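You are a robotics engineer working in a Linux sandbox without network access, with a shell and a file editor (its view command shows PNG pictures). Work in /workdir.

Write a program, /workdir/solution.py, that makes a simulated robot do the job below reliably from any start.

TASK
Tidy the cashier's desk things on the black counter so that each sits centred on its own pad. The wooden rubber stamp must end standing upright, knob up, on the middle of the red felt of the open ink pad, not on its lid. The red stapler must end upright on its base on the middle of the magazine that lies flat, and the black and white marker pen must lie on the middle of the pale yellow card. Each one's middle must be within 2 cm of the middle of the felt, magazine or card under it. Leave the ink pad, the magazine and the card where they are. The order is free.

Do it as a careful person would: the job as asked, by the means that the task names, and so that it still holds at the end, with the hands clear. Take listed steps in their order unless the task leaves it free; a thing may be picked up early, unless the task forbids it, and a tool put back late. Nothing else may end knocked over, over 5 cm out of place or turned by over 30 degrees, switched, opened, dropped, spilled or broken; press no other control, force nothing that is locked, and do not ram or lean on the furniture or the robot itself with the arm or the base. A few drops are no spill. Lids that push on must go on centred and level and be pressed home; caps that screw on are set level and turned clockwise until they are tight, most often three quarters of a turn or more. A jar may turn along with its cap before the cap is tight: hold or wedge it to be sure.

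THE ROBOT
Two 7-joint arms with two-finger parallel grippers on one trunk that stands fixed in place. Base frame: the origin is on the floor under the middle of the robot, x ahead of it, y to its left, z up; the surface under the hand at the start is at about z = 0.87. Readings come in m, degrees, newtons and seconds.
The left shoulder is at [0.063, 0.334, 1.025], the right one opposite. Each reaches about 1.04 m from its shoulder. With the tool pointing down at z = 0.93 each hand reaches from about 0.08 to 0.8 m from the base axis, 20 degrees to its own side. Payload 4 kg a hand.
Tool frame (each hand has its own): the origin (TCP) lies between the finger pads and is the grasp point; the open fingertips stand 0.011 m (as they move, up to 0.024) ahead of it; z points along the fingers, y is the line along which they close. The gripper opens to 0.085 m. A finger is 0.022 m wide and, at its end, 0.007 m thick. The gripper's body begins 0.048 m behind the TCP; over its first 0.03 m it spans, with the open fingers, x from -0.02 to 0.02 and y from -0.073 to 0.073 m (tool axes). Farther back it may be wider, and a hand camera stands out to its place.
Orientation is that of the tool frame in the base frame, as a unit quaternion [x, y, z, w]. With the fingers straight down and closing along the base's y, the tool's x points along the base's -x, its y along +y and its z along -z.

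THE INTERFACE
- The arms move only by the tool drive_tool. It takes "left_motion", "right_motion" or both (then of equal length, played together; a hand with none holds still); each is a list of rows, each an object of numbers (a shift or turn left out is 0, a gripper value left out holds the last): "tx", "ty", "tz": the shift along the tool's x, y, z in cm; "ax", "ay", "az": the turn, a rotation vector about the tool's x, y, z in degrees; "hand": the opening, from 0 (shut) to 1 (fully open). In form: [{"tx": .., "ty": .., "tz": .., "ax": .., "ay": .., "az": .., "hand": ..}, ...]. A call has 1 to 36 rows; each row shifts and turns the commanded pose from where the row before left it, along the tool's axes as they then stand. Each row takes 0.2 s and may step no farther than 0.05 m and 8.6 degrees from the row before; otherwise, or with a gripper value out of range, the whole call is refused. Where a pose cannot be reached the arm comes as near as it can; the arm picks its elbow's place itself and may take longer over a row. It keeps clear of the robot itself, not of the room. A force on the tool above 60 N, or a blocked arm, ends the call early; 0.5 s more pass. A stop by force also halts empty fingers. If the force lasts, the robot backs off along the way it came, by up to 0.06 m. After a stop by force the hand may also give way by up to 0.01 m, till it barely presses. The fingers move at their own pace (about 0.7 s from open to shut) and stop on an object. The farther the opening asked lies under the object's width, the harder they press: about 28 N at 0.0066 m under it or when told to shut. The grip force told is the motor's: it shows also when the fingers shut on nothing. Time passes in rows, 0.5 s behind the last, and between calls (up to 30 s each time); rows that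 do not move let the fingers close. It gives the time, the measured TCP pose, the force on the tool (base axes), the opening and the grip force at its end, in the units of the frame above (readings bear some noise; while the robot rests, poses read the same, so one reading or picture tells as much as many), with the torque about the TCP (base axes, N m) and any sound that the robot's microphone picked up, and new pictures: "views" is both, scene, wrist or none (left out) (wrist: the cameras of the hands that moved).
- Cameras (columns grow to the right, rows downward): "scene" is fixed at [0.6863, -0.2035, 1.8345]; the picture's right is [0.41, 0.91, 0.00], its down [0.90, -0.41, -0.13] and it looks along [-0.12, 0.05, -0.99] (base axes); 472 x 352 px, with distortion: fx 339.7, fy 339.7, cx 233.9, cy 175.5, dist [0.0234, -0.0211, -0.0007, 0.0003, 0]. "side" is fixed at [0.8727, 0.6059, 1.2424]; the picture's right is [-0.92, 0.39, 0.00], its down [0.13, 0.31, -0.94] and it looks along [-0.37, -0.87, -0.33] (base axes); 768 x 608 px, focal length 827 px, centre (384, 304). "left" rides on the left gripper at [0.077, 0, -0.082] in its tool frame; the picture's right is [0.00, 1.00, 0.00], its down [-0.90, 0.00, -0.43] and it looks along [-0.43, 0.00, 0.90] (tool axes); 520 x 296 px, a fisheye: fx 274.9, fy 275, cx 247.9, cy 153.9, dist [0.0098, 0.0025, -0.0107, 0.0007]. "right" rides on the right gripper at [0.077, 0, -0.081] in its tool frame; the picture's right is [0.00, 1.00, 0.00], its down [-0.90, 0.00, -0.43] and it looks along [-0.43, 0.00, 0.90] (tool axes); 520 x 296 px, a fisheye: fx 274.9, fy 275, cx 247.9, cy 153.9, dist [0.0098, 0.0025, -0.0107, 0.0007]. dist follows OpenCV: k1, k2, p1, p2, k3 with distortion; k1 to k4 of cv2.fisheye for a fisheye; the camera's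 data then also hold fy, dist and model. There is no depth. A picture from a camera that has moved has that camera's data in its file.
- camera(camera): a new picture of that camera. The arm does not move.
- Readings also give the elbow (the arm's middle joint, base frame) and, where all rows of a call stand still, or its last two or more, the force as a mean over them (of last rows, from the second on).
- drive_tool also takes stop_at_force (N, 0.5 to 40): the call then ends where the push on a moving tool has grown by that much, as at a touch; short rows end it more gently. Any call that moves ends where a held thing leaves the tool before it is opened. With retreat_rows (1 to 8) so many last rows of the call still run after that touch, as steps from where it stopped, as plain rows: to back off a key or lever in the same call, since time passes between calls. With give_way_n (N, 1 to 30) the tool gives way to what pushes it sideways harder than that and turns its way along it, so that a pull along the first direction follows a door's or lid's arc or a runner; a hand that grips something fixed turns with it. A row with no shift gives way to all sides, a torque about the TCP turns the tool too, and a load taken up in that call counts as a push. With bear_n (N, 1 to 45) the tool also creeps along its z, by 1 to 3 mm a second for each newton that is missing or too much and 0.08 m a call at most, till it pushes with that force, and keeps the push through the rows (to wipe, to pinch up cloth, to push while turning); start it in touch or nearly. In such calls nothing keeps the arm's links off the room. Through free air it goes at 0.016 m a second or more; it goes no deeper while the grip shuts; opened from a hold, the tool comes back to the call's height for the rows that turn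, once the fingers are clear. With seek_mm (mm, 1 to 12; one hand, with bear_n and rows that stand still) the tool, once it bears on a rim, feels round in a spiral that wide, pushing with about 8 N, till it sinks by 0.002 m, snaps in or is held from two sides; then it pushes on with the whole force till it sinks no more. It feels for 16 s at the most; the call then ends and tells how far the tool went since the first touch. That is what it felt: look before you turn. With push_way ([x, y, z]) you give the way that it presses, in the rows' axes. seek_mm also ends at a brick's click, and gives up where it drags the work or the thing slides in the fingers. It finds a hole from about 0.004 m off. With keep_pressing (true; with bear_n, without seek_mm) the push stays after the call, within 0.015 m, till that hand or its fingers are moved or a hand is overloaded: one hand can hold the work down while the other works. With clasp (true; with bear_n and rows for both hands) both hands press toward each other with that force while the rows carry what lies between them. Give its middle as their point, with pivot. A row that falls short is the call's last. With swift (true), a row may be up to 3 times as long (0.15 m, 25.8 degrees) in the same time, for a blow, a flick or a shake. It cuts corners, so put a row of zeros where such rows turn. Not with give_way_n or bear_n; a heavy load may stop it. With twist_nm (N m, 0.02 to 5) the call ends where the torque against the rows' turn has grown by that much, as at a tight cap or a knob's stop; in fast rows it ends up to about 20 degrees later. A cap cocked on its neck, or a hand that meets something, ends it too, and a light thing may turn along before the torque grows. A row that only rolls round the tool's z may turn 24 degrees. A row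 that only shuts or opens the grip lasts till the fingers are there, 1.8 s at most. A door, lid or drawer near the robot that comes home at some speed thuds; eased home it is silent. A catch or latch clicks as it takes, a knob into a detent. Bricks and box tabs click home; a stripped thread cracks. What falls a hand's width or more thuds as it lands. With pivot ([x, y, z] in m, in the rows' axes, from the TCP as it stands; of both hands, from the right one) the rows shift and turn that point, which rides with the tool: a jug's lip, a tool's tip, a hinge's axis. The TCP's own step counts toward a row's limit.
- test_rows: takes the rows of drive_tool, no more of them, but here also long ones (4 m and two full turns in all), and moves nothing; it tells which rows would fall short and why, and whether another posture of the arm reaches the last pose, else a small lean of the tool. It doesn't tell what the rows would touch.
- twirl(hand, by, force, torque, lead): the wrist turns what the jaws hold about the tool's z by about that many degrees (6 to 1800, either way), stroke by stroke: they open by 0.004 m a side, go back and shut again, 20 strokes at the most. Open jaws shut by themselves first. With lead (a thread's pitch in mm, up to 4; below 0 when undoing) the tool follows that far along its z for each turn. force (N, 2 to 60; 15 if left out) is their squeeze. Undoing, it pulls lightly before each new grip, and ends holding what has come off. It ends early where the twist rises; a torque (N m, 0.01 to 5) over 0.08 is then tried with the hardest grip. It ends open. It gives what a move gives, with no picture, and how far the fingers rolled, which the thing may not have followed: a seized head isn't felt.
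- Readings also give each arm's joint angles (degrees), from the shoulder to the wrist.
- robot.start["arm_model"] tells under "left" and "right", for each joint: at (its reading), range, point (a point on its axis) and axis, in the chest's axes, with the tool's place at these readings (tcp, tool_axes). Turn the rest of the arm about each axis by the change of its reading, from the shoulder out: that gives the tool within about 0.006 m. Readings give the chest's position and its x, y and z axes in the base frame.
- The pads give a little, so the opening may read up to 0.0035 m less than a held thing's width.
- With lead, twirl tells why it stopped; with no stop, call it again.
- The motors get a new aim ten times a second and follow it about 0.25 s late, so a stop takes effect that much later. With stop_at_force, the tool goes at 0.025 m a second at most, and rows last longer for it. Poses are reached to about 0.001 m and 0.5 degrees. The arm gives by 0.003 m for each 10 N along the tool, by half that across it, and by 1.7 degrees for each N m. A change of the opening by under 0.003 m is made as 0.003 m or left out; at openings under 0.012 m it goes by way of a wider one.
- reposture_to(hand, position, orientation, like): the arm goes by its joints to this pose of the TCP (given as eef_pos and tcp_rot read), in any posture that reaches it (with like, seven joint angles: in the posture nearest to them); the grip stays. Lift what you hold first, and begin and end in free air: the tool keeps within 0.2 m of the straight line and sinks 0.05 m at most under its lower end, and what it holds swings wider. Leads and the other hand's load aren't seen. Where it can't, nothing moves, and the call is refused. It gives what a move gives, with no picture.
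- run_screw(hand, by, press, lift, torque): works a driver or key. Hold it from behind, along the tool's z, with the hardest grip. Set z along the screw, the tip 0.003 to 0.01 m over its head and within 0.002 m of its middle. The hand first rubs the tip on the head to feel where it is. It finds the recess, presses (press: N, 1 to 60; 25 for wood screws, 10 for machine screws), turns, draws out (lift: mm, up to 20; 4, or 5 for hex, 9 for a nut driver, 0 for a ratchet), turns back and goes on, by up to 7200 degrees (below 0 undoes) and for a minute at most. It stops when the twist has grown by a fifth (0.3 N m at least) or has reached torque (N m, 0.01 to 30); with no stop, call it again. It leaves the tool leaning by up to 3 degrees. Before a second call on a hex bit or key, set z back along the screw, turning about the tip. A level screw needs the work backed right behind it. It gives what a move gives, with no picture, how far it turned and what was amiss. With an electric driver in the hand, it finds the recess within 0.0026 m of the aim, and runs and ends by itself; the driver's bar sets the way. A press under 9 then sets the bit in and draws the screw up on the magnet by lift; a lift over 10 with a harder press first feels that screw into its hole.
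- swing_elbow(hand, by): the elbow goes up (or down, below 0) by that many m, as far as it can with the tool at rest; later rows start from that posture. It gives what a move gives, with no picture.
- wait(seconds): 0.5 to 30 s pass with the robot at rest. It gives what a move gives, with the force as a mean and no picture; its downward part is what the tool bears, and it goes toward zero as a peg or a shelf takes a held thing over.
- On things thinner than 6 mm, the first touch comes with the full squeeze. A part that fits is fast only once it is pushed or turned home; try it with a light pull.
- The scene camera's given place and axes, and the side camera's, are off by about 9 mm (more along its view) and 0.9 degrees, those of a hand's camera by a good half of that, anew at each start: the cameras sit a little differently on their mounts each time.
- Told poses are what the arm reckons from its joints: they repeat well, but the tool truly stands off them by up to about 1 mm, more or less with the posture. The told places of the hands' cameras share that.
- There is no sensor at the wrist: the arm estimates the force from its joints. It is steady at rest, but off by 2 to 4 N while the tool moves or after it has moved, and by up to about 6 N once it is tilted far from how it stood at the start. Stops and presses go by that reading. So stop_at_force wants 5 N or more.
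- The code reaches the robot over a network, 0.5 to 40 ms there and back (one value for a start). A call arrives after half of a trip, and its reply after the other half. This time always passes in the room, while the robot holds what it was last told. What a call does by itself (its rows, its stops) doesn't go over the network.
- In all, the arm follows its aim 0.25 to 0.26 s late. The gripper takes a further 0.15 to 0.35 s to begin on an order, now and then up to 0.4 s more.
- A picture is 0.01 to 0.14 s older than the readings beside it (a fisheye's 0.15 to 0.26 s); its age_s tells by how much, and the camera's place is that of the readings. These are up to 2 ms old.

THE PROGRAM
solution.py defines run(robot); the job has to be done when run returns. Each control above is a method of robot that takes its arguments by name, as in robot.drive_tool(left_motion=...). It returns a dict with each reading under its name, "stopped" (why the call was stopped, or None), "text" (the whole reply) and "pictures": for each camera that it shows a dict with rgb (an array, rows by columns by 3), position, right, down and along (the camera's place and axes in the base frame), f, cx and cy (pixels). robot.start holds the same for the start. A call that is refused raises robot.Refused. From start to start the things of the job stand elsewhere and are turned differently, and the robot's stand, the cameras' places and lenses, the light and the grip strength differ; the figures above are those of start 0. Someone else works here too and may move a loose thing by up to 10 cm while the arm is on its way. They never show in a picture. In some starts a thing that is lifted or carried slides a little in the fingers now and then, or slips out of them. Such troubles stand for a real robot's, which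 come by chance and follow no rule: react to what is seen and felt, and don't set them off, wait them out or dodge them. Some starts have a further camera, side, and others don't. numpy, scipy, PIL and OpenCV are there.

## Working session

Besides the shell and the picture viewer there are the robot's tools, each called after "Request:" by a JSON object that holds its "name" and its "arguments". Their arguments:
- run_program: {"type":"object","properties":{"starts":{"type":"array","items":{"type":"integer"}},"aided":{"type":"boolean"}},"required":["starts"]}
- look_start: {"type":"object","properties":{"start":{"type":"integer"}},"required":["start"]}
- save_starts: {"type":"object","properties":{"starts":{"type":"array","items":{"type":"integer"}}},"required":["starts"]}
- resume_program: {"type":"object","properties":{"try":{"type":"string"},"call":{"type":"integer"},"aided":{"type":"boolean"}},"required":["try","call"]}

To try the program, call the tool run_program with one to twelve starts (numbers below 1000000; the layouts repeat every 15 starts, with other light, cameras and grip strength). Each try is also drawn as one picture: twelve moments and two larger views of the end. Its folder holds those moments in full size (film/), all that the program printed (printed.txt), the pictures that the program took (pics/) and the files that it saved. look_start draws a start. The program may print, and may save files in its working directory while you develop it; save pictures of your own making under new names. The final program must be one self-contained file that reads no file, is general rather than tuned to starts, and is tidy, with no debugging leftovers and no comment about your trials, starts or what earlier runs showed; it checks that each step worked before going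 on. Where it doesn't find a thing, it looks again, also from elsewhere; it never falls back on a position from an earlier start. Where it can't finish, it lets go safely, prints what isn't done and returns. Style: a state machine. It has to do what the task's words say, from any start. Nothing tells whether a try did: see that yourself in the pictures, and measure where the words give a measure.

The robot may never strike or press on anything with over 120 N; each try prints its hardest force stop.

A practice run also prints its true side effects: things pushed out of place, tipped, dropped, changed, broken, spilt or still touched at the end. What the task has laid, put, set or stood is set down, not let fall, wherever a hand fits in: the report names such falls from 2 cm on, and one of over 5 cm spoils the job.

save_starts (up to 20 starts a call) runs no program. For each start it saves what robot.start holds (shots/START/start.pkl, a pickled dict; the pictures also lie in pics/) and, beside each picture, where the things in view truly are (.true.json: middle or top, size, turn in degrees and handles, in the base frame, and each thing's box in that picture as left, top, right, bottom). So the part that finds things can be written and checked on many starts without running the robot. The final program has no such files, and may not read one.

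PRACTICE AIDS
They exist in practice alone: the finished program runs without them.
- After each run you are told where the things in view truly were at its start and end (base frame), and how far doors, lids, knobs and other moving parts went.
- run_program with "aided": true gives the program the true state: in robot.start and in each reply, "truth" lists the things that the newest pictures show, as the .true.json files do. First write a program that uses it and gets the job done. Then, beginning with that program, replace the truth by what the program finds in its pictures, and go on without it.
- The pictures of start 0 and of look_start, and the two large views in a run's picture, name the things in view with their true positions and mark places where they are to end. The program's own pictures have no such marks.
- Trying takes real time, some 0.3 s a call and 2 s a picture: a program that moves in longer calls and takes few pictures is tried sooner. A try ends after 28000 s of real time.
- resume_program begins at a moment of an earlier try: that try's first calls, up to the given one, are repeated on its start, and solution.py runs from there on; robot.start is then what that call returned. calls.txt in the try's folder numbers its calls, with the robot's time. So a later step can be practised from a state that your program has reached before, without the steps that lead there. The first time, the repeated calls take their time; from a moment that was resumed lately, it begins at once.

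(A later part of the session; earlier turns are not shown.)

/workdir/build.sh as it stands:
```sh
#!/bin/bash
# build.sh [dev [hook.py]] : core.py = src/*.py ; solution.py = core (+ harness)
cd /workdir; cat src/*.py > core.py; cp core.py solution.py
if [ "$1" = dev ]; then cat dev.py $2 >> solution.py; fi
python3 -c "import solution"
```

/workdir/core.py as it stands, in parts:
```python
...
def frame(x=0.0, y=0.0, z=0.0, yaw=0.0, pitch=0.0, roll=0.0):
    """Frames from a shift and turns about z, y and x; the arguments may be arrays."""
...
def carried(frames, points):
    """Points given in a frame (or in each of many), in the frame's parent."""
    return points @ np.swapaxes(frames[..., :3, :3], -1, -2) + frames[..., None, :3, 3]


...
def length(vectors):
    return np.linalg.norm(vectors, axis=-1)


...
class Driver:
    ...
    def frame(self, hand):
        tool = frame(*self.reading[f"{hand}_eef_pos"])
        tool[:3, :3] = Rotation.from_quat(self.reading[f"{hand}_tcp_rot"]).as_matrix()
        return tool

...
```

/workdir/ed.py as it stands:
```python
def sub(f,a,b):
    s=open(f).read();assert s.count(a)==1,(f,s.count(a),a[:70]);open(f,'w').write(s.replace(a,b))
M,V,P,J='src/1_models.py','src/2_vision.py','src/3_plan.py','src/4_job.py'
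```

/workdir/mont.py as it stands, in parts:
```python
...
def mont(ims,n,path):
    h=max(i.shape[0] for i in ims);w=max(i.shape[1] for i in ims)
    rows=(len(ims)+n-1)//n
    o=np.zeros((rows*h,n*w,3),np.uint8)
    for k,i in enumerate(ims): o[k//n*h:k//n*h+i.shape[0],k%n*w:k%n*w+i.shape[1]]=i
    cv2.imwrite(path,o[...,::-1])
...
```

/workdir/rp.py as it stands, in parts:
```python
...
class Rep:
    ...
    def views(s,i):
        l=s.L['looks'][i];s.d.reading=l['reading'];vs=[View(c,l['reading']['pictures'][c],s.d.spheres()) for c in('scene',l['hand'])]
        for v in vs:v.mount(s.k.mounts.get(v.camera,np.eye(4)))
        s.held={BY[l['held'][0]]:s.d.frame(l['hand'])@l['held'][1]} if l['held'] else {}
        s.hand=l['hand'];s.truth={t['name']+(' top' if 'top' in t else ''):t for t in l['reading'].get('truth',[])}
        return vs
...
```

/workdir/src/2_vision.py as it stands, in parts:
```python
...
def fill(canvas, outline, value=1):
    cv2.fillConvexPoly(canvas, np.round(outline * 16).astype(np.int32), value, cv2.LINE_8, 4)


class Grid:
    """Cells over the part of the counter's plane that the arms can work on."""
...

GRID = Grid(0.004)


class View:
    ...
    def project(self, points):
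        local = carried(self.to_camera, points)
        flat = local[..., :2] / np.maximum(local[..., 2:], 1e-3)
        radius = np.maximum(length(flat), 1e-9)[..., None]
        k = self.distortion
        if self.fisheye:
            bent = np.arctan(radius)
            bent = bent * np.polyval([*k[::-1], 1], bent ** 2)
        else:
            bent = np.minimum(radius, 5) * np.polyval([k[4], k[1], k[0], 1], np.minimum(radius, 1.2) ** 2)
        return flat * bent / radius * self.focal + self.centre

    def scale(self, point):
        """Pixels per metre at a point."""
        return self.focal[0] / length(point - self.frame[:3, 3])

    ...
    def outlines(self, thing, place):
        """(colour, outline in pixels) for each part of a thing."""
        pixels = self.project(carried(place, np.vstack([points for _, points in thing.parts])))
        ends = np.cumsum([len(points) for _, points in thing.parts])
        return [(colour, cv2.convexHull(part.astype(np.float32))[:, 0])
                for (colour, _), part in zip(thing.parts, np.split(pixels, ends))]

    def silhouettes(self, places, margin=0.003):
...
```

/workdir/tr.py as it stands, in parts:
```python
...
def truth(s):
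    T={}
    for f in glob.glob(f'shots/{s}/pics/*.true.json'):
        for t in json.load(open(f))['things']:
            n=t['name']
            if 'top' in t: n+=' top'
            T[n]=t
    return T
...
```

```bash
cd /workdir && cat > /tmp/e1.py <<'EOF'
from ed import *
sub(V,'''    cv2.fillConvexPoly(canvas, np.round(outline * 16).astype(np.int32), value, cv2.LINE_8, 4)''',
'''    cv2.fillPoly(canvas, [np.round(outline * 16).astype(np.int32)], value, cv2.LINE_8, 4)''')
sub(V,'''        flat = local[..., :2] / np.maximum(local[..., 2:], 1e-3)
        radius = np.maximum(length(flat), 1e-9)[..., None]
        k = self.distortion
        if self.fisheye:
            bent = np.arctan(radius)
            bent = bent * np.polyval([*k[::-1], 1], bent ** 2)
        else:
            bent = np.minimum(radius, 5) * np.polyval([k[4], k[1], k[0], 1], np.minimum(radius, 1.2) ** 2)
        return flat * bent / radius * self.focal + self.centre
''','''        aside = np.hypot(local[..., :1], local[..., 1:2]) + 1e-9
        bearing, k = np.arctan2(aside, local[..., 2:]), self.distortion
        if self.fisheye:
            radius, terms = bearing, [*k[::-1], 1]
        else:
            radius, terms = np.tan(np.minimum(bearing, 1.4)), [k[4], k[1], k[0], 1]
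        radius = radius * np.polyval(terms, np.minimum(radius, 1.25) ** 2)
        return local[..., :2] * radius / aside * self.focal + self.centre
''')
sub(V,'''        pixels = self.project(carried(place, np.vstack([points for _, points in thing.parts])))
        ends = np.cumsum([len(points) for _, points in thing.parts])
        return [(colour, cv2.convexHull(part.astype(np.float32))[:, 0])
                for (colour, _), part in zip(thing.parts, np.split(pixels, ends))]
''','''        eye, rims = self.frame[:3, 3], []
        for _, points in thing.parts:
            rays = carried(place, points) - eye
            shadow = np.float32(rays[:, :2] / np.maximum(-rays[:, 2:], 0.002))
            corners = rays[cv2.convexHull(shadow, returnPoints=False)]
            sides = np.concatenate([corners[1:], corners[:1]]) - corners
            rims.append((eye + corners + sides * EIGHTHS).reshape(-1, 3))
        pixels = np.split(self.project(np.vstack(rims)), np.cumsum([len(rim) for rim in rims]))
        return [(colour, np.float32(outline)) for (colour, _), outline in zip(thing.parts, pixels)]
''')
sub(V,'''GRID = Grid(0.004)
''','''GRID = Grid(0.004)
EIGHTHS = np.arange(8)[:, None] / 8      # straight edges are drawn in pieces, as lenses bend them
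''')
EOF
python3 /tmp/e1.py 2>&1 | tail -3; PYTHONPATH=. python3 /tmp/e1.py; ./build.sh dev; python3 rp.py 007_start0 18h 19h 20h 21h 21s 16h
```

```text
Traceback (most recent call last):
  File "/tmp/e1.py", line 2, in <module>
    sub(V,'''    cv2.fillConvexPoly(canvas, np.round(outline * 16).astype(np.int32), value, cv2.LINE_8, 4)''',
    ~~~^^^^^^^^^^^^^^^^^^^^^^^^^^^^^^^^^^^^^^^^^^^^^^^^^^^^^^^^^^^^^^^^^^^^^^^^^^^^^^^^^^^^^^^^^^^^^^^^^^^^^^^
  File "/workdir/ed.py", line 2, in sub
    s=open(f).read();assert s.count(a)==1,(f,s.count(a),a[:70]);open(f,'w').write(s.replace(a,b))
                            ^^^^^^^^^^^^^
AssertionError: ('src/2_vision.py', 0, '    cv2.fillConvexPoly(canvas, np.round(outline * 16).astype(np.int32)')
```

View /workdir/tmp/a.png

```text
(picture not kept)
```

```bash
cd /workdir && grep -n "EIGHTHS\|fillPoly" src/2_vision.py && ./build.sh dev && echo built
```

```text
13:    cv2.fillPoly(canvas, [np.round(outline * 16).astype(np.int32)], value, cv2.LINE_8, 4)
34:EIGHTHS = np.arange(8)[:, None] / 8      # straight edges are drawn in pieces, as lenses bend them
127:            rims.append((eye + corners + sides * EIGHTHS).reshape(-1, 3))
built
```

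Request:
{"name": "run_program", "arguments": {"starts": [2,3,4,5,6,7], "aided": true}}

```text
start 2: the program ran to its end; ended at 370 s after 123 calls; force stops 0; side effects: none; picture: runs/008_start2/film.png
truly, at the start (base frame, m): rubber stamp middle [0.79, -0.087, 0.909], turned 90.0 degrees; ink pad top [0.716, -0.37, 0.884], turned 90.0 degrees; stapler middle [0.559, -0.321, 0.886], turned 90.0 degrees; ruttlemay magazine middle [0.73, 0.08, 0.873], turned 90.0 degrees; marker pen middle [0.486, -0.307, 0.879], turned 90.0 degrees; rain check card middle [0.473, -0.157, 0.87], turned -26.0 degrees; stapler arm middle [0.559, -0.319, 0.911], turned to -0.0 degrees (shut 0.0, open 9.0); lid middle [0.445, -0.665, 1.123], turned -170.0 degrees; pineapple middle [0.57, -0.6, 1.005], turned 90.0 degrees; ink pad middle [0.68, -0.37, 0.878], turned 90.0 degrees; buttermilk bottle middle [0.445, -0.665, 0.999], turned -170.0 degrees
truly, at the end (base frame, m): rubber stamp middle [0.717, -0.371, 0.923], turned 91.0 degrees; ink pad top [0.716, -0.37, 0.884], turned 90.0 degrees; stapler middle [0.73, 0.08, 0.893], turned 15.0 degrees; ruttlemay magazine middle [0.73, 0.08, 0.873], turned 90.0 degrees; marker pen middle [0.474, -0.155, 0.879], turned 155.0 degrees; rain check card middle [0.473, -0.157, 0.87], turned -26.0 degrees; stapler arm middle [0.732, 0.081, 0.918], turned to -0.0 degrees (shut 0.0, open 9.0); ink pad middle [0.68, -0.37, 0.878], turned 90.0 degrees
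truly, parts that move: stapler arm turns from 0 (shut) to 9 (open) degrees: -0 at the start, -0 to -0 on the way, -0 at the end
done: the stamp is 3 mm from the middle of the ink pad
done: the stapler is 4 mm from the middle of the magazine
NOT done: the marker is not seen upright on the middle of the card

start 3: the program ran to its end; ended at 389 s after 130 calls; force stops 0; side effects: none; picture: runs/008_start3/film.png
truly, at the start (base frame, m): rubber stamp middle [0.748, -0.146, 0.909], turned 90.0 degrees; ink pad top [0.716, -0.37, 0.884], turned 90.0 degrees; stapler middle [0.442, -0.51, 0.886], turned 90.0 degrees; ruttlemay magazine middle [0.73, 0.08, 0.873], turned 90.0 degrees; marker pen middle [0.448, -0.206, 0.879], turned 90.0 degrees; rain check card middle [0.479, -0.089, 0.87], turned -174.0 degrees; stapler arm middle [0.442, -0.508, 0.911], turned to -0.0 degrees (shut 0.0, open 9.0); lid middle [0.445, -0.665, 1.123], turned -170.0 degrees; buttermilk bottle middle [0.445, -0.665, 0.999], turned -170.0 degrees; pineapple middle [0.57, -0.6, 1.005], turned 90.0 degrees; ink pad middle [0.68, -0.37, 0.878], turned 90.0 degrees
truly, at the end (base frame, m): rubber stamp middle [0.717, -0.369, 0.923], turned 89.0 degrees; ink pad top [0.716, -0.37, 0.884], turned 90.0 degrees; stapler middle [0.73, 0.08, 0.893], turned 180.0 degrees; ruttlemay magazine middle [0.73, 0.08, 0.873], turned 90.0 degrees; marker pen middle [0.479, -0.09, 0.879], turned 6.0 degrees; rain check card middle [0.479, -0.089, 0.87], turned -174.0 degrees; stapler arm middle [0.729, 0.08, 0.918], turned to -0.0 degrees (shut 0.0, open 9.0); ink pad middle [0.68, -0.37, 0.878], turned 90.0 degrees
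truly, parts that move: stapler arm turns from 0 (shut) to 9 (open) degrees: -0 at the start, -0 to -0 on the way, -0 at the end
GRIP: the stapler is no longer between the fingers
done: the stamp is 3 mm from the middle of the ink pad
done: the stapler is 4 mm from the middle of the magazine
NOT done: the marker is not seen upright on the middle of the card

start 4: the program ran to its end; ended at 377 s after 121 calls; force stops 0; side effects: none; picture: runs/008_start4/film.png
truly, at the start (base frame, m): rubber stamp middle [0.806, -0.064, 0.909], turned 90.0 degrees; ink pad top [0.716, -0.32, 0.884], turned 90.0 degrees; stapler middle [0.438, -0.426, 0.886], turned 90.0 degrees; ruttlemay magazine middle [0.73, 0.13, 0.873], turned 90.0 degrees; marker pen middle [0.423, -0.034, 0.879], turned 90.0 degrees; rain check card middle [0.364, -0.046, 0.87], turned 87.0 degrees; stapler arm middle [0.438, -0.424, 0.911], turned to -0.0 degrees (shut 0.0, open 9.0); lid middle [0.445, -0.615, 1.123], turned -170.0 degrees; pineapple middle [0.57, -0.55, 1.005], turned 90.0 degrees; buttermilk bottle middle [0.445, -0.615, 0.999], turned -170.0 degrees; ink pad middle [0.68, -0.32, 0.878], turned 90.0 degrees; gelatin box middle [0.385, -0.75, 0.92], turned 90.0 degrees
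truly, at the end (base frame, m): rubber stamp middle [0.717, -0.32, 0.923], turned 90.0 degrees; ink pad top [0.716, -0.32, 0.884], turned 90.0 degrees; stapler middle [0.73, 0.13, 0.893], turned -150.0 degrees; ruttlemay magazine middle [0.73, 0.13, 0.873], turned 90.0 degrees; marker pen middle [0.366, -0.046, 0.879], turned 88.0 degrees; rain check card middle [0.364, -0.046, 0.87], turned 87.0 degrees; ink pad middle [0.68, -0.32, 0.878], turned 90.0 degrees; stapler arm middle [0.729, 0.129, 0.918], turned to -0.0 degrees (shut 0.0, open 9.0); pineapple middle [0.57, -0.55, 1.005], turned 90.0 degrees
truly, parts that move: stapler arm turns from 0 (shut) to 9 (open) degrees: -0 at the start, -0 to -0 on the way, -0 at the end
done: the stamp is 4 mm from the middle of the ink pad
done: the stapler is 4 mm from the middle of the magazine
NOT done: the marker is not seen upright on the middle of the card

start 5: the program ran to its end; ended at 370 s after 142 calls; force stops 0; side effects: none; picture: runs/008_start5/film.png
truly, at the start (base frame, m): rubber stamp middle [0.775, -0.198, 0.909], turned 90.0 degrees; ink pad top [0.766, -0.42, 0.884], turned 90.0 degrees; stapler middle [0.512, -0.261, 0.886], turned 90.0 degrees; ruttlemay magazine middle [0.78, 0.03, 0.873], turned 90.0 degrees; marker pen middle [0.621, -0.167, 0.879], turned 90.0 degrees; rain check card middle [0.461, -0.07, 0.87], turned -56.0 degrees; stapler arm middle [0.512, -0.26, 0.911], turned to -0.0 degrees (shut 0.0, open 9.0); ink pad middle [0.73, -0.42, 0.878], turned 90.0 degrees; lid middle [0.495, -0.715, 1.123], turned -170.0 degrees; pineapple middle [0.62, -0.65, 1.005], turned 90.0 degrees; buttermilk bottle middle [0.495, -0.715, 0.999], turned -170.0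 degrees
truly, at the end (base frame, m): rubber stamp middle [0.767, -0.42, 0.923], turned 90.0 degrees; ink pad top [0.766, -0.42, 0.884], turned 90.0 degrees; stapler middle [0.781, 0.03, 0.893], turned -165.0 degrees; ruttlemay magazine middle [0.78, 0.03, 0.873], turned 90.0 degrees; marker pen middle [0.463, -0.069, 0.879], turned 124.0 degrees; rain check card middle [0.461, -0.07, 0.87], turned -56.0 degrees; stapler arm middle [0.78, 0.03, 0.918], turned to -0.0 degrees (shut 0.0, open 9.0); ink pad middle [0.73, -0.42, 0.878], turned 90.0 degrees
truly, parts that move: stapler arm turns from 0 (shut) to 9 (open) degrees: -0 at the start, -0 to -0 on the way, -0 at the end
GRIP: the marker is no longer between the fingers
GRIP: the marker is no longer between the fingers
GRIP: the marker is no longer between the fingers
GRIP: the marker is no longer between the fingers
GRIP: the marker is no longer between the fingers
GRIP: the marker is no longer between the fingers
GRIP: the marker is no longer between the fingers
done: the stamp is 3 mm from the middle of the ink pad
done: the stapler is 4 mm from the middle of the magazine
NOT done: the marker is not seen upright on the middle of the card

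start 6: the program ran to its end; ended at 359 s after 128 calls; force stops 0; side effects: none; picture: runs/008_start6/film.png
truly, at the start (base frame, m): rubber stamp middle [0.665, -0.262, 0.909], turned 90.0 degrees; ink pad top [0.716, -0.37, 0.884], turned 90.0 degrees; stapler middle [0.533, -0.207, 0.886], turned 90.0 degrees; ruttlemay magazine middle [0.73, 0.08, 0.873], turned 90.0 degrees; marker pen middle [0.542, -0.015, 0.879], turned 90.0 degrees; rain check card middle [0.458, -0.032, 0.87], turned -167.0 degrees; stapler arm middle [0.533, -0.205, 0.911], turned to -0.0 degrees (shut 0.0, open 9.0); lid middle [0.445, -0.665, 1.123], turned -170.0 degrees; buttermilk bottle middle [0.445, -0.665, 0.999], turned -170.0 degrees; pineapple middle [0.57, -0.6, 1.005], turned 90.0 degrees
truly, at the end (base frame, m): rubber stamp middle [0.716, -0.37, 0.923], turned 90.0 degrees; ink pad top [0.716, -0.37, 0.884], turned 90.0 degrees; stapler middle [0.731, 0.08, 0.893], turned -180.0 degrees; ruttlemay magazine middle [0.73, 0.08, 0.873], turned 90.0 degrees; marker pen middle [0.459, -0.033, 0.879], turned 13.0 degrees; rain check card middle [0.458, -0.032, 0.87], turned -167.0 degrees; stapler arm middle [0.729, 0.08, 0.918], turned to -0.0 degrees (shut 0.0, open 9.0); ink pad middle [0.68, -0.37, 0.878], turned 90.0 degrees
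truly, parts that move: stapler arm turns from 0 (shut) to 9 (open) degrees: -0 at the start, -0 to -0 on the way, -0 at the end
done: the stamp is 2 mm from the middle of the ink pad
done: the stapler is 3 mm from the middle of the magazine
NOT done: the marker is not seen upright on the middle of the card

start 7: the program ran to its end; ended at 395 s after 132 calls; force stops 0; side effects: none; picture: runs/008_start7/film.png
truly, at the start (base frame, m): rubber stamp middle [0.619, -0.183, 0.909], turned 90.0 degrees; ink pad top [0.716, -0.37, 0.884], turned 90.0 degrees; stapler middle [0.515, -0.345, 0.886], turned 90.0 degrees; ruttlemay magazine middle [0.73, 0.08, 0.873], turned 90.0 degrees; marker pen middle [0.578, -0.328, 0.879], turned 90.0 degrees; rain check card middle [0.373, -0.026, 0.87], turned -102.0 degrees; lid middle [0.445, -0.665, 1.123], turned -170.0 degrees; stapler arm middle [0.515, -0.344, 0.911], turned to -0.0 degrees (shut 0.0, open 9.0); buttermilk bottle middle [0.445, -0.665, 0.999], turned -170.0 degrees; pineapple middle [0.57, -0.6, 1.005], turned 90.0 degrees; ink pad middle [0.68, -0.37, 0.878], turned 90.0 degrees
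truly, at the end (base frame, m): rubber stamp middle [0.718, -0.37, 0.923], turned 91.0 degrees; ink pad top [0.716, -0.37, 0.884], turned 90.0 degrees; stapler middle [0.731, 0.079, 0.893], turned -165.0 degrees; ruttlemay magazine middle [0.73, 0.08, 0.873], turned 90.0 degrees; marker pen middle [0.373, -0.028, 0.879], turned 79.0 degrees; rain check card middle [0.373, -0.026, 0.87], turned -102.0 degrees; stapler arm middle [0.729, 0.079, 0.918], turned to -0.0 degrees (shut 0.0, open 9.0); ink pad middle [0.68, -0.37, 0.878], turned 90.0 degrees
truly, parts that move: stapler arm turns from 0 (shut) to 9 (open) degrees: -0 at the start, -0 to -0 on the way, -0 at the end
LIFT: stopped in row 5 (right hand): the held thing left the tool; the commanded pose is now the measured one
done: the stamp is 2 mm from the middle of the ink pad
done: the stapler is 2 mm from the middle of the magazine
NOT done: the marker is not seen upright on the middle of the card
```

```bash
cd /workdir && cat > mk.py <<'EOF'
from rp import *
ims=[]
for s in range(2,8):
    r=Rep(f'008_start{s}')
    idx=[i for i,l in enumerate(r.L['looks']) if l['held'] and l['held'][0]=='marker']
    for i,c in((idx[0]-2,1),(idx[-1]+1,1),(0,1),(0,0),(r.n-1,1),(r.n-1,0)):
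        vs=r.views(i);v=vs[c]
        if 'marker pen' not in r.truth: ims.append(np.zeros((10,10,3),'uint8'));continue
        p=np.array(r.truth['marker pen']['centre']);u=v.project(p[None])[0];h=v.scale(p)*.085
        A=np.array([[64/h,0,64-u[0]*64/h],[0,64/h,64-u[1]*64/h]])
        m=(np.dstack([v.maps['black'],v.maps['pale'],v.maps['printed']])*255).astype('uint8')
        ims.append(np.hstack([lab(cv2.warpAffine(v.rgb,A,(128,128)),f'{s}/{i}'),cv2.warpAffine(m,A,(128,128))]))
mont(ims,6,'tmp/a.png')
EOF
python3 mk.py; grep -v "^   [lr] " runs/008_start5/trace.txt | cut -c1-190 | sed -n 1,70p
```

```text
== PREPARE t=0.0
== SURVEY t=20.2
   look0 stamp e-6,5,4 q95 s86 | stapl e-9,2,0 q98 s99 | marke e-8,7,0 q95 s100 | card e-7,7,-0 q98 s93 | magaz e-5,8,0 q99 s93 | ink p e-7,8,-0 q98 s100
   look3 stamp e8,1,-1 q98 s86 | stapl e-1,-1,-0 q94 s100 | marke e2,3,0 q87 s100 | card e-7,7,-0 q53 s23 | magaz e5,6,0 q96 s100 | ink p e8,-4,4 q94 s100
   look5 stamp e0,0,1 q96 s87 | stapl e-3,-1,0 q96 s100 | marke e-2,2,0 q89 s100 | card e-1,1,-0 q99 s100 | magaz e-0,1,0 q98 s100 | ink p e0,1,0 q98 s100
== CHOOSE t=61.0
   plan stamp right pick 0.775 -0.198 0.929 -13.533 -20.000 -0.000 gap 0.056 set 0.766 -0.419 0.943 -14.975 -20.000 -0.000 cost 0.73 stop False cpu 0.2
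== APPROACH t=61.0
   look6 stamp e-2,-0,-0 q96 s66 | stapl e-3,-1,0 q0 s0 | marke e-2,2,0 q-188 s6 | card e-2,1,-0 q99 s100 | magaz e-1,1,-0 q99 s98 | ink p e-0,-1,0 q99 s100
   plan stamp right pick 0.773 -0.198 0.929 -15.311 -20.000 -0.000 gap 0.056 set 0.766 -0.421 0.943 -14.730 -20.000 -0.000 cost 0.26 stop False cpu 0.5
== GRIP t=70.0
   look7 stamp e-3,-0,1 q94 s77 | stapl e-3,-1,0 q0 s0 | marke e-2,2,0 q0 s16 | card e-1,0,-0 q99 s100 | magaz e-0,2,-0 q99 s100 | ink p e-0,-1,1 q98 s100
== LIFT t=79.7
   look8 stapl e-3,-1,0 q0 s0 | marke e-2,2,0 q0 s18 | card e-1,1,-0 q99 s100 | magaz e-0,1,-0 q99 s100 | ink p e-0,-0,0 q99 s100
== CARRY t=82.3
   look9 stapl e-1,-0,-0 q98 s100 | marke e-2,1,1 q85 s100 | card e-1,1,-0 q99 s100 | magaz e-0,1,0 q97 s100 | ink p e-0,0,-0 q99 s36
== SET_DOWN t=86.5
== RELEASE t=90.8
   look10 stamp e-2,-0,1 q88 s66 | stapl e-1,2,-0 q99 s100 | marke e-2,1,1 q85 s100 | card e-2,1,-0 q99 s100 | magaz e-0,2,-1 q97 s100 | ink p e-1,0,0 q99 s47
== CHOOSE t=95.7
   plan stapler right pick 0.511 -0.254 0.905 -90.181 -24.000 -0.000 gap 0.062 set 0.775 0.030 0.912 14.403 -24.000 -0.000 cost 1.97 stop False cpu 0.1
== APPROACH t=95.7
   look11 stamp e3,-5,-4 q81 s86 | stapl e-1,1,0 q97 s100 | marke e-2,3,0 q95 s92 | card e-2,1,-0 q95 s1 | magaz e-1,-0,0 q98 s100 | ink p e-1,0,0 q99 s42
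   plan stapler right pick 0.511 -0.255 0.905 -89.759 -24.000 -0.000 gap 0.062 set 0.775 0.029 0.912 15.325 -24.000 -0.000 cost 1.45 stop False cpu 0.4
== GRIP t=100.8
   look12 stamp e1,1,14 q78 s81 | stapl e-1,-2,1 q99 s86 | marke e-2,7,0 q83 s89 | card e-2,1,-0 q98 s16 | magaz e-1,1,0 q98 s100 | ink p e-1,0,0 q99 s42
== LIFT t=111.2
   look13 stamp e1,-0,10 q78 s82 | marke e-2,7,-0 q93 s84 | card e-2,1,-0 q97 s13 | magaz e-0,1,0 q98 s100 | ink p e-1,0,0 q99 s43
== CARRY t=113.8
   look14 stamp e2,-1,14 q79 s80 | marke e-3,2,-0 q78 s75 | card e-2,1,-0 q85 s2 | magaz e-1,-0,0 q98 s41 | ink p e-1,0,0 q99 s44
== SET_DOWN t=123.2
== RELEASE t=129.6
   look15 stamp e1,-0,10 q79 s82 | stapl e-1,-0,1 q97 s100 | marke e-2,3,0 q86 s92 | card e-2,1,-0 q0 s0 | magaz e-1,-0,0 q98 s63 | ink p e-0,1,0 q99 s42
== CHOOSE t=134.5
   plan marker right pick 0.619 -0.164 0.896 90.219 0.000 -0.000 gap 0.044 set 0.459 -0.069 0.897 123.829 0.000 -0.000 cost 0.58 stop False cpu 0.2
== APPROACH t=134.5
   look16 stamp e1,-1,14 q78 s81 | stapl e1,2,0 q95 s100 | marke e-2,0,-0 q91 s100 | card e-1,0,-0 q100 s100 | magaz e-0,1,-1 q97 s76 | ink p e-1,1,0 q99 s43
   plan marker right pick 0.619 -0.167 0.896 89.715 0.000 -0.000 gap 0.044 set 0.460 -0.070 0.897 123.962 0.000 -0.000 cost 0.11 stop False cpu 1.5
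== GRIP t=141.8
   look17 stamp e1,-1,14 q78 s81 | stapl e1,1,-0 q95 s100 | marke e-1,-52,-180 q96 s67 | card e-1,-0,-0 q99 s100 | magaz e-0,1,0 q97 s79 | ink p e-1,1,0 q99 s43
   !! Setback('the marker is no longer between the fingers')
== RECOVER t=150.1
   look18 stamp e0,0,16 q78 s80 | stapl e-0,1,1 q95 s100 | marke e-1,0,-0 q89 s100 | card e-1,0,-0 q100 s100 | magaz e-1,0,0 q98 s76 | ink p e-1,1,0 q99 s42
== CHOOSE t=156.5
   plan marker right pick 0.620 -0.167 0.896 89.878 0.000 -0.000 gap 0.044 set 0.460 -0.070 0.897 123.876 0.000 -0.000 cost 0.10 stop False cpu 0.2
== APPROACH t=156.5
   look19 stamp e0,1,15 q78 s81 | stapl e1,2,0 q95 s100 | marke e-1,0,-0 q88 s100 | card e-1,0,-0 q100 s100 | magaz e-0,0,0 q97 s76 | ink p e-1,0,0 q99 s42
   plan marker right pick 0.620 -0.167 0.896 89.754 0.000 -0.000 gap 0.044 set 0.460 -0.070 0.897 123.830 0.000 -0.000 cost 0.10 stop False cpu 1.5
== GRIP t=159.4
   look20 stamp e1,-0,10 q78 s82 | stapl e2,2,-0 q95 s100 | marke e-1,-52,-180 q97 s68 | card e-2,0,-0 q99 s100 | magaz e-0,1,0 q98 s79 | ink p e-1,0,0 q99 s43
   !! Setback('the marker is no longer between the fingers')
== RECOVER t=167.6
   look21 stamp e1,-0,10 q78 s82 | stapl e1,2,-0 q95 s100 | marke e-1,0,-0 q90 s100 | card e-1,-0,0 q99 s100 | magaz e-0,0,-0 q98 s75 | ink p e-1,0,0 q99 s43
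== CHOOSE t=174.2
   plan marker right pick 0.620 -0.167 0.896 89.866 0.000 -0.000 gap 0.044 set 0.460 -0.070 0.897 124.028 0.000 -0.000 cost 0.09 stop False cpu 0.2
== APPROACH t=174.2
   look22 stamp e2,-1,14 q79 s80 | stapl e1,2,-0 q95 s100 | marke e-1,-0,-0 q89 s100 | card e-1,0,-0 q99 s100 | magaz e-0,0,-0 q97 s76 | ink p e-1,0,0 q99 s44
   plan marker right pick 0.620 -0.167 0.896 89.776 0.000 -0.000 gap 0.044 set 0.460 -0.070 0.897 123.942 0.000 -0.000 cost 0.09 stop False cpu 1.5
== GRIP t=178.1
   look23 stamp e2,-3,19 q78 s79 | stapl e1,1,-0 q95 s100 | marke e-1,-53,180 q97 s68 | card e-1,-0,-0 q99 s100 | magaz e-0,0,-0 q97 s79 | ink p e-1,0,0 q99 s45
   !! Setback('the marker is no longer between the fingers')
== RECOVER t=186.4
   look24 stamp e2,-2,20 q79 s79 | stapl e1,1,-0 q95 s100 | marke e-2,-0,-0 q89 s100 | card e-1,-0,-0 q99 s100 | magaz e-1,1,0 q98 s76 | ink p e-0,0,0 q99 s45
== CHOOSE t=192.7
   plan marker right pick 0.619 -0.167 0.896 89.825 0.000 -0.000 gap 0.044 set 0.460 -0.070 0.897 123.818 0.000 -0.000 cost 0.09 stop False cpu 0.2
== APPROACH t=192.7
   look25 stamp e1,1,14 q78 s81 | stapl e0,1,0 q95 s100 | marke e-1,0,-0 q89 s100 | card e-1,-0,0 q99 s100 | magaz e-1,1,0 q98 s76 | ink p e-1,0,0 q99 s42
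   plan marker right pick 0.620 -0.167 0.896 89.979 0.000 -0.000 gap 0.044 set 0.460 -0.070 0.897 124.179 0.000 -0.000 cost 0.09 stop False cpu 1.4
== GRIP t=195.5
   look26 stamp e1,-0,10 q78 s81 | stapl e1,2,-0 q95 s100 | marke e-1,-53,180 q96 s68 | card e-1,-0,-0 q99 s100 | magaz e-1,1,0 q98 s79 | ink p e-1,0,0 q99 s43
```

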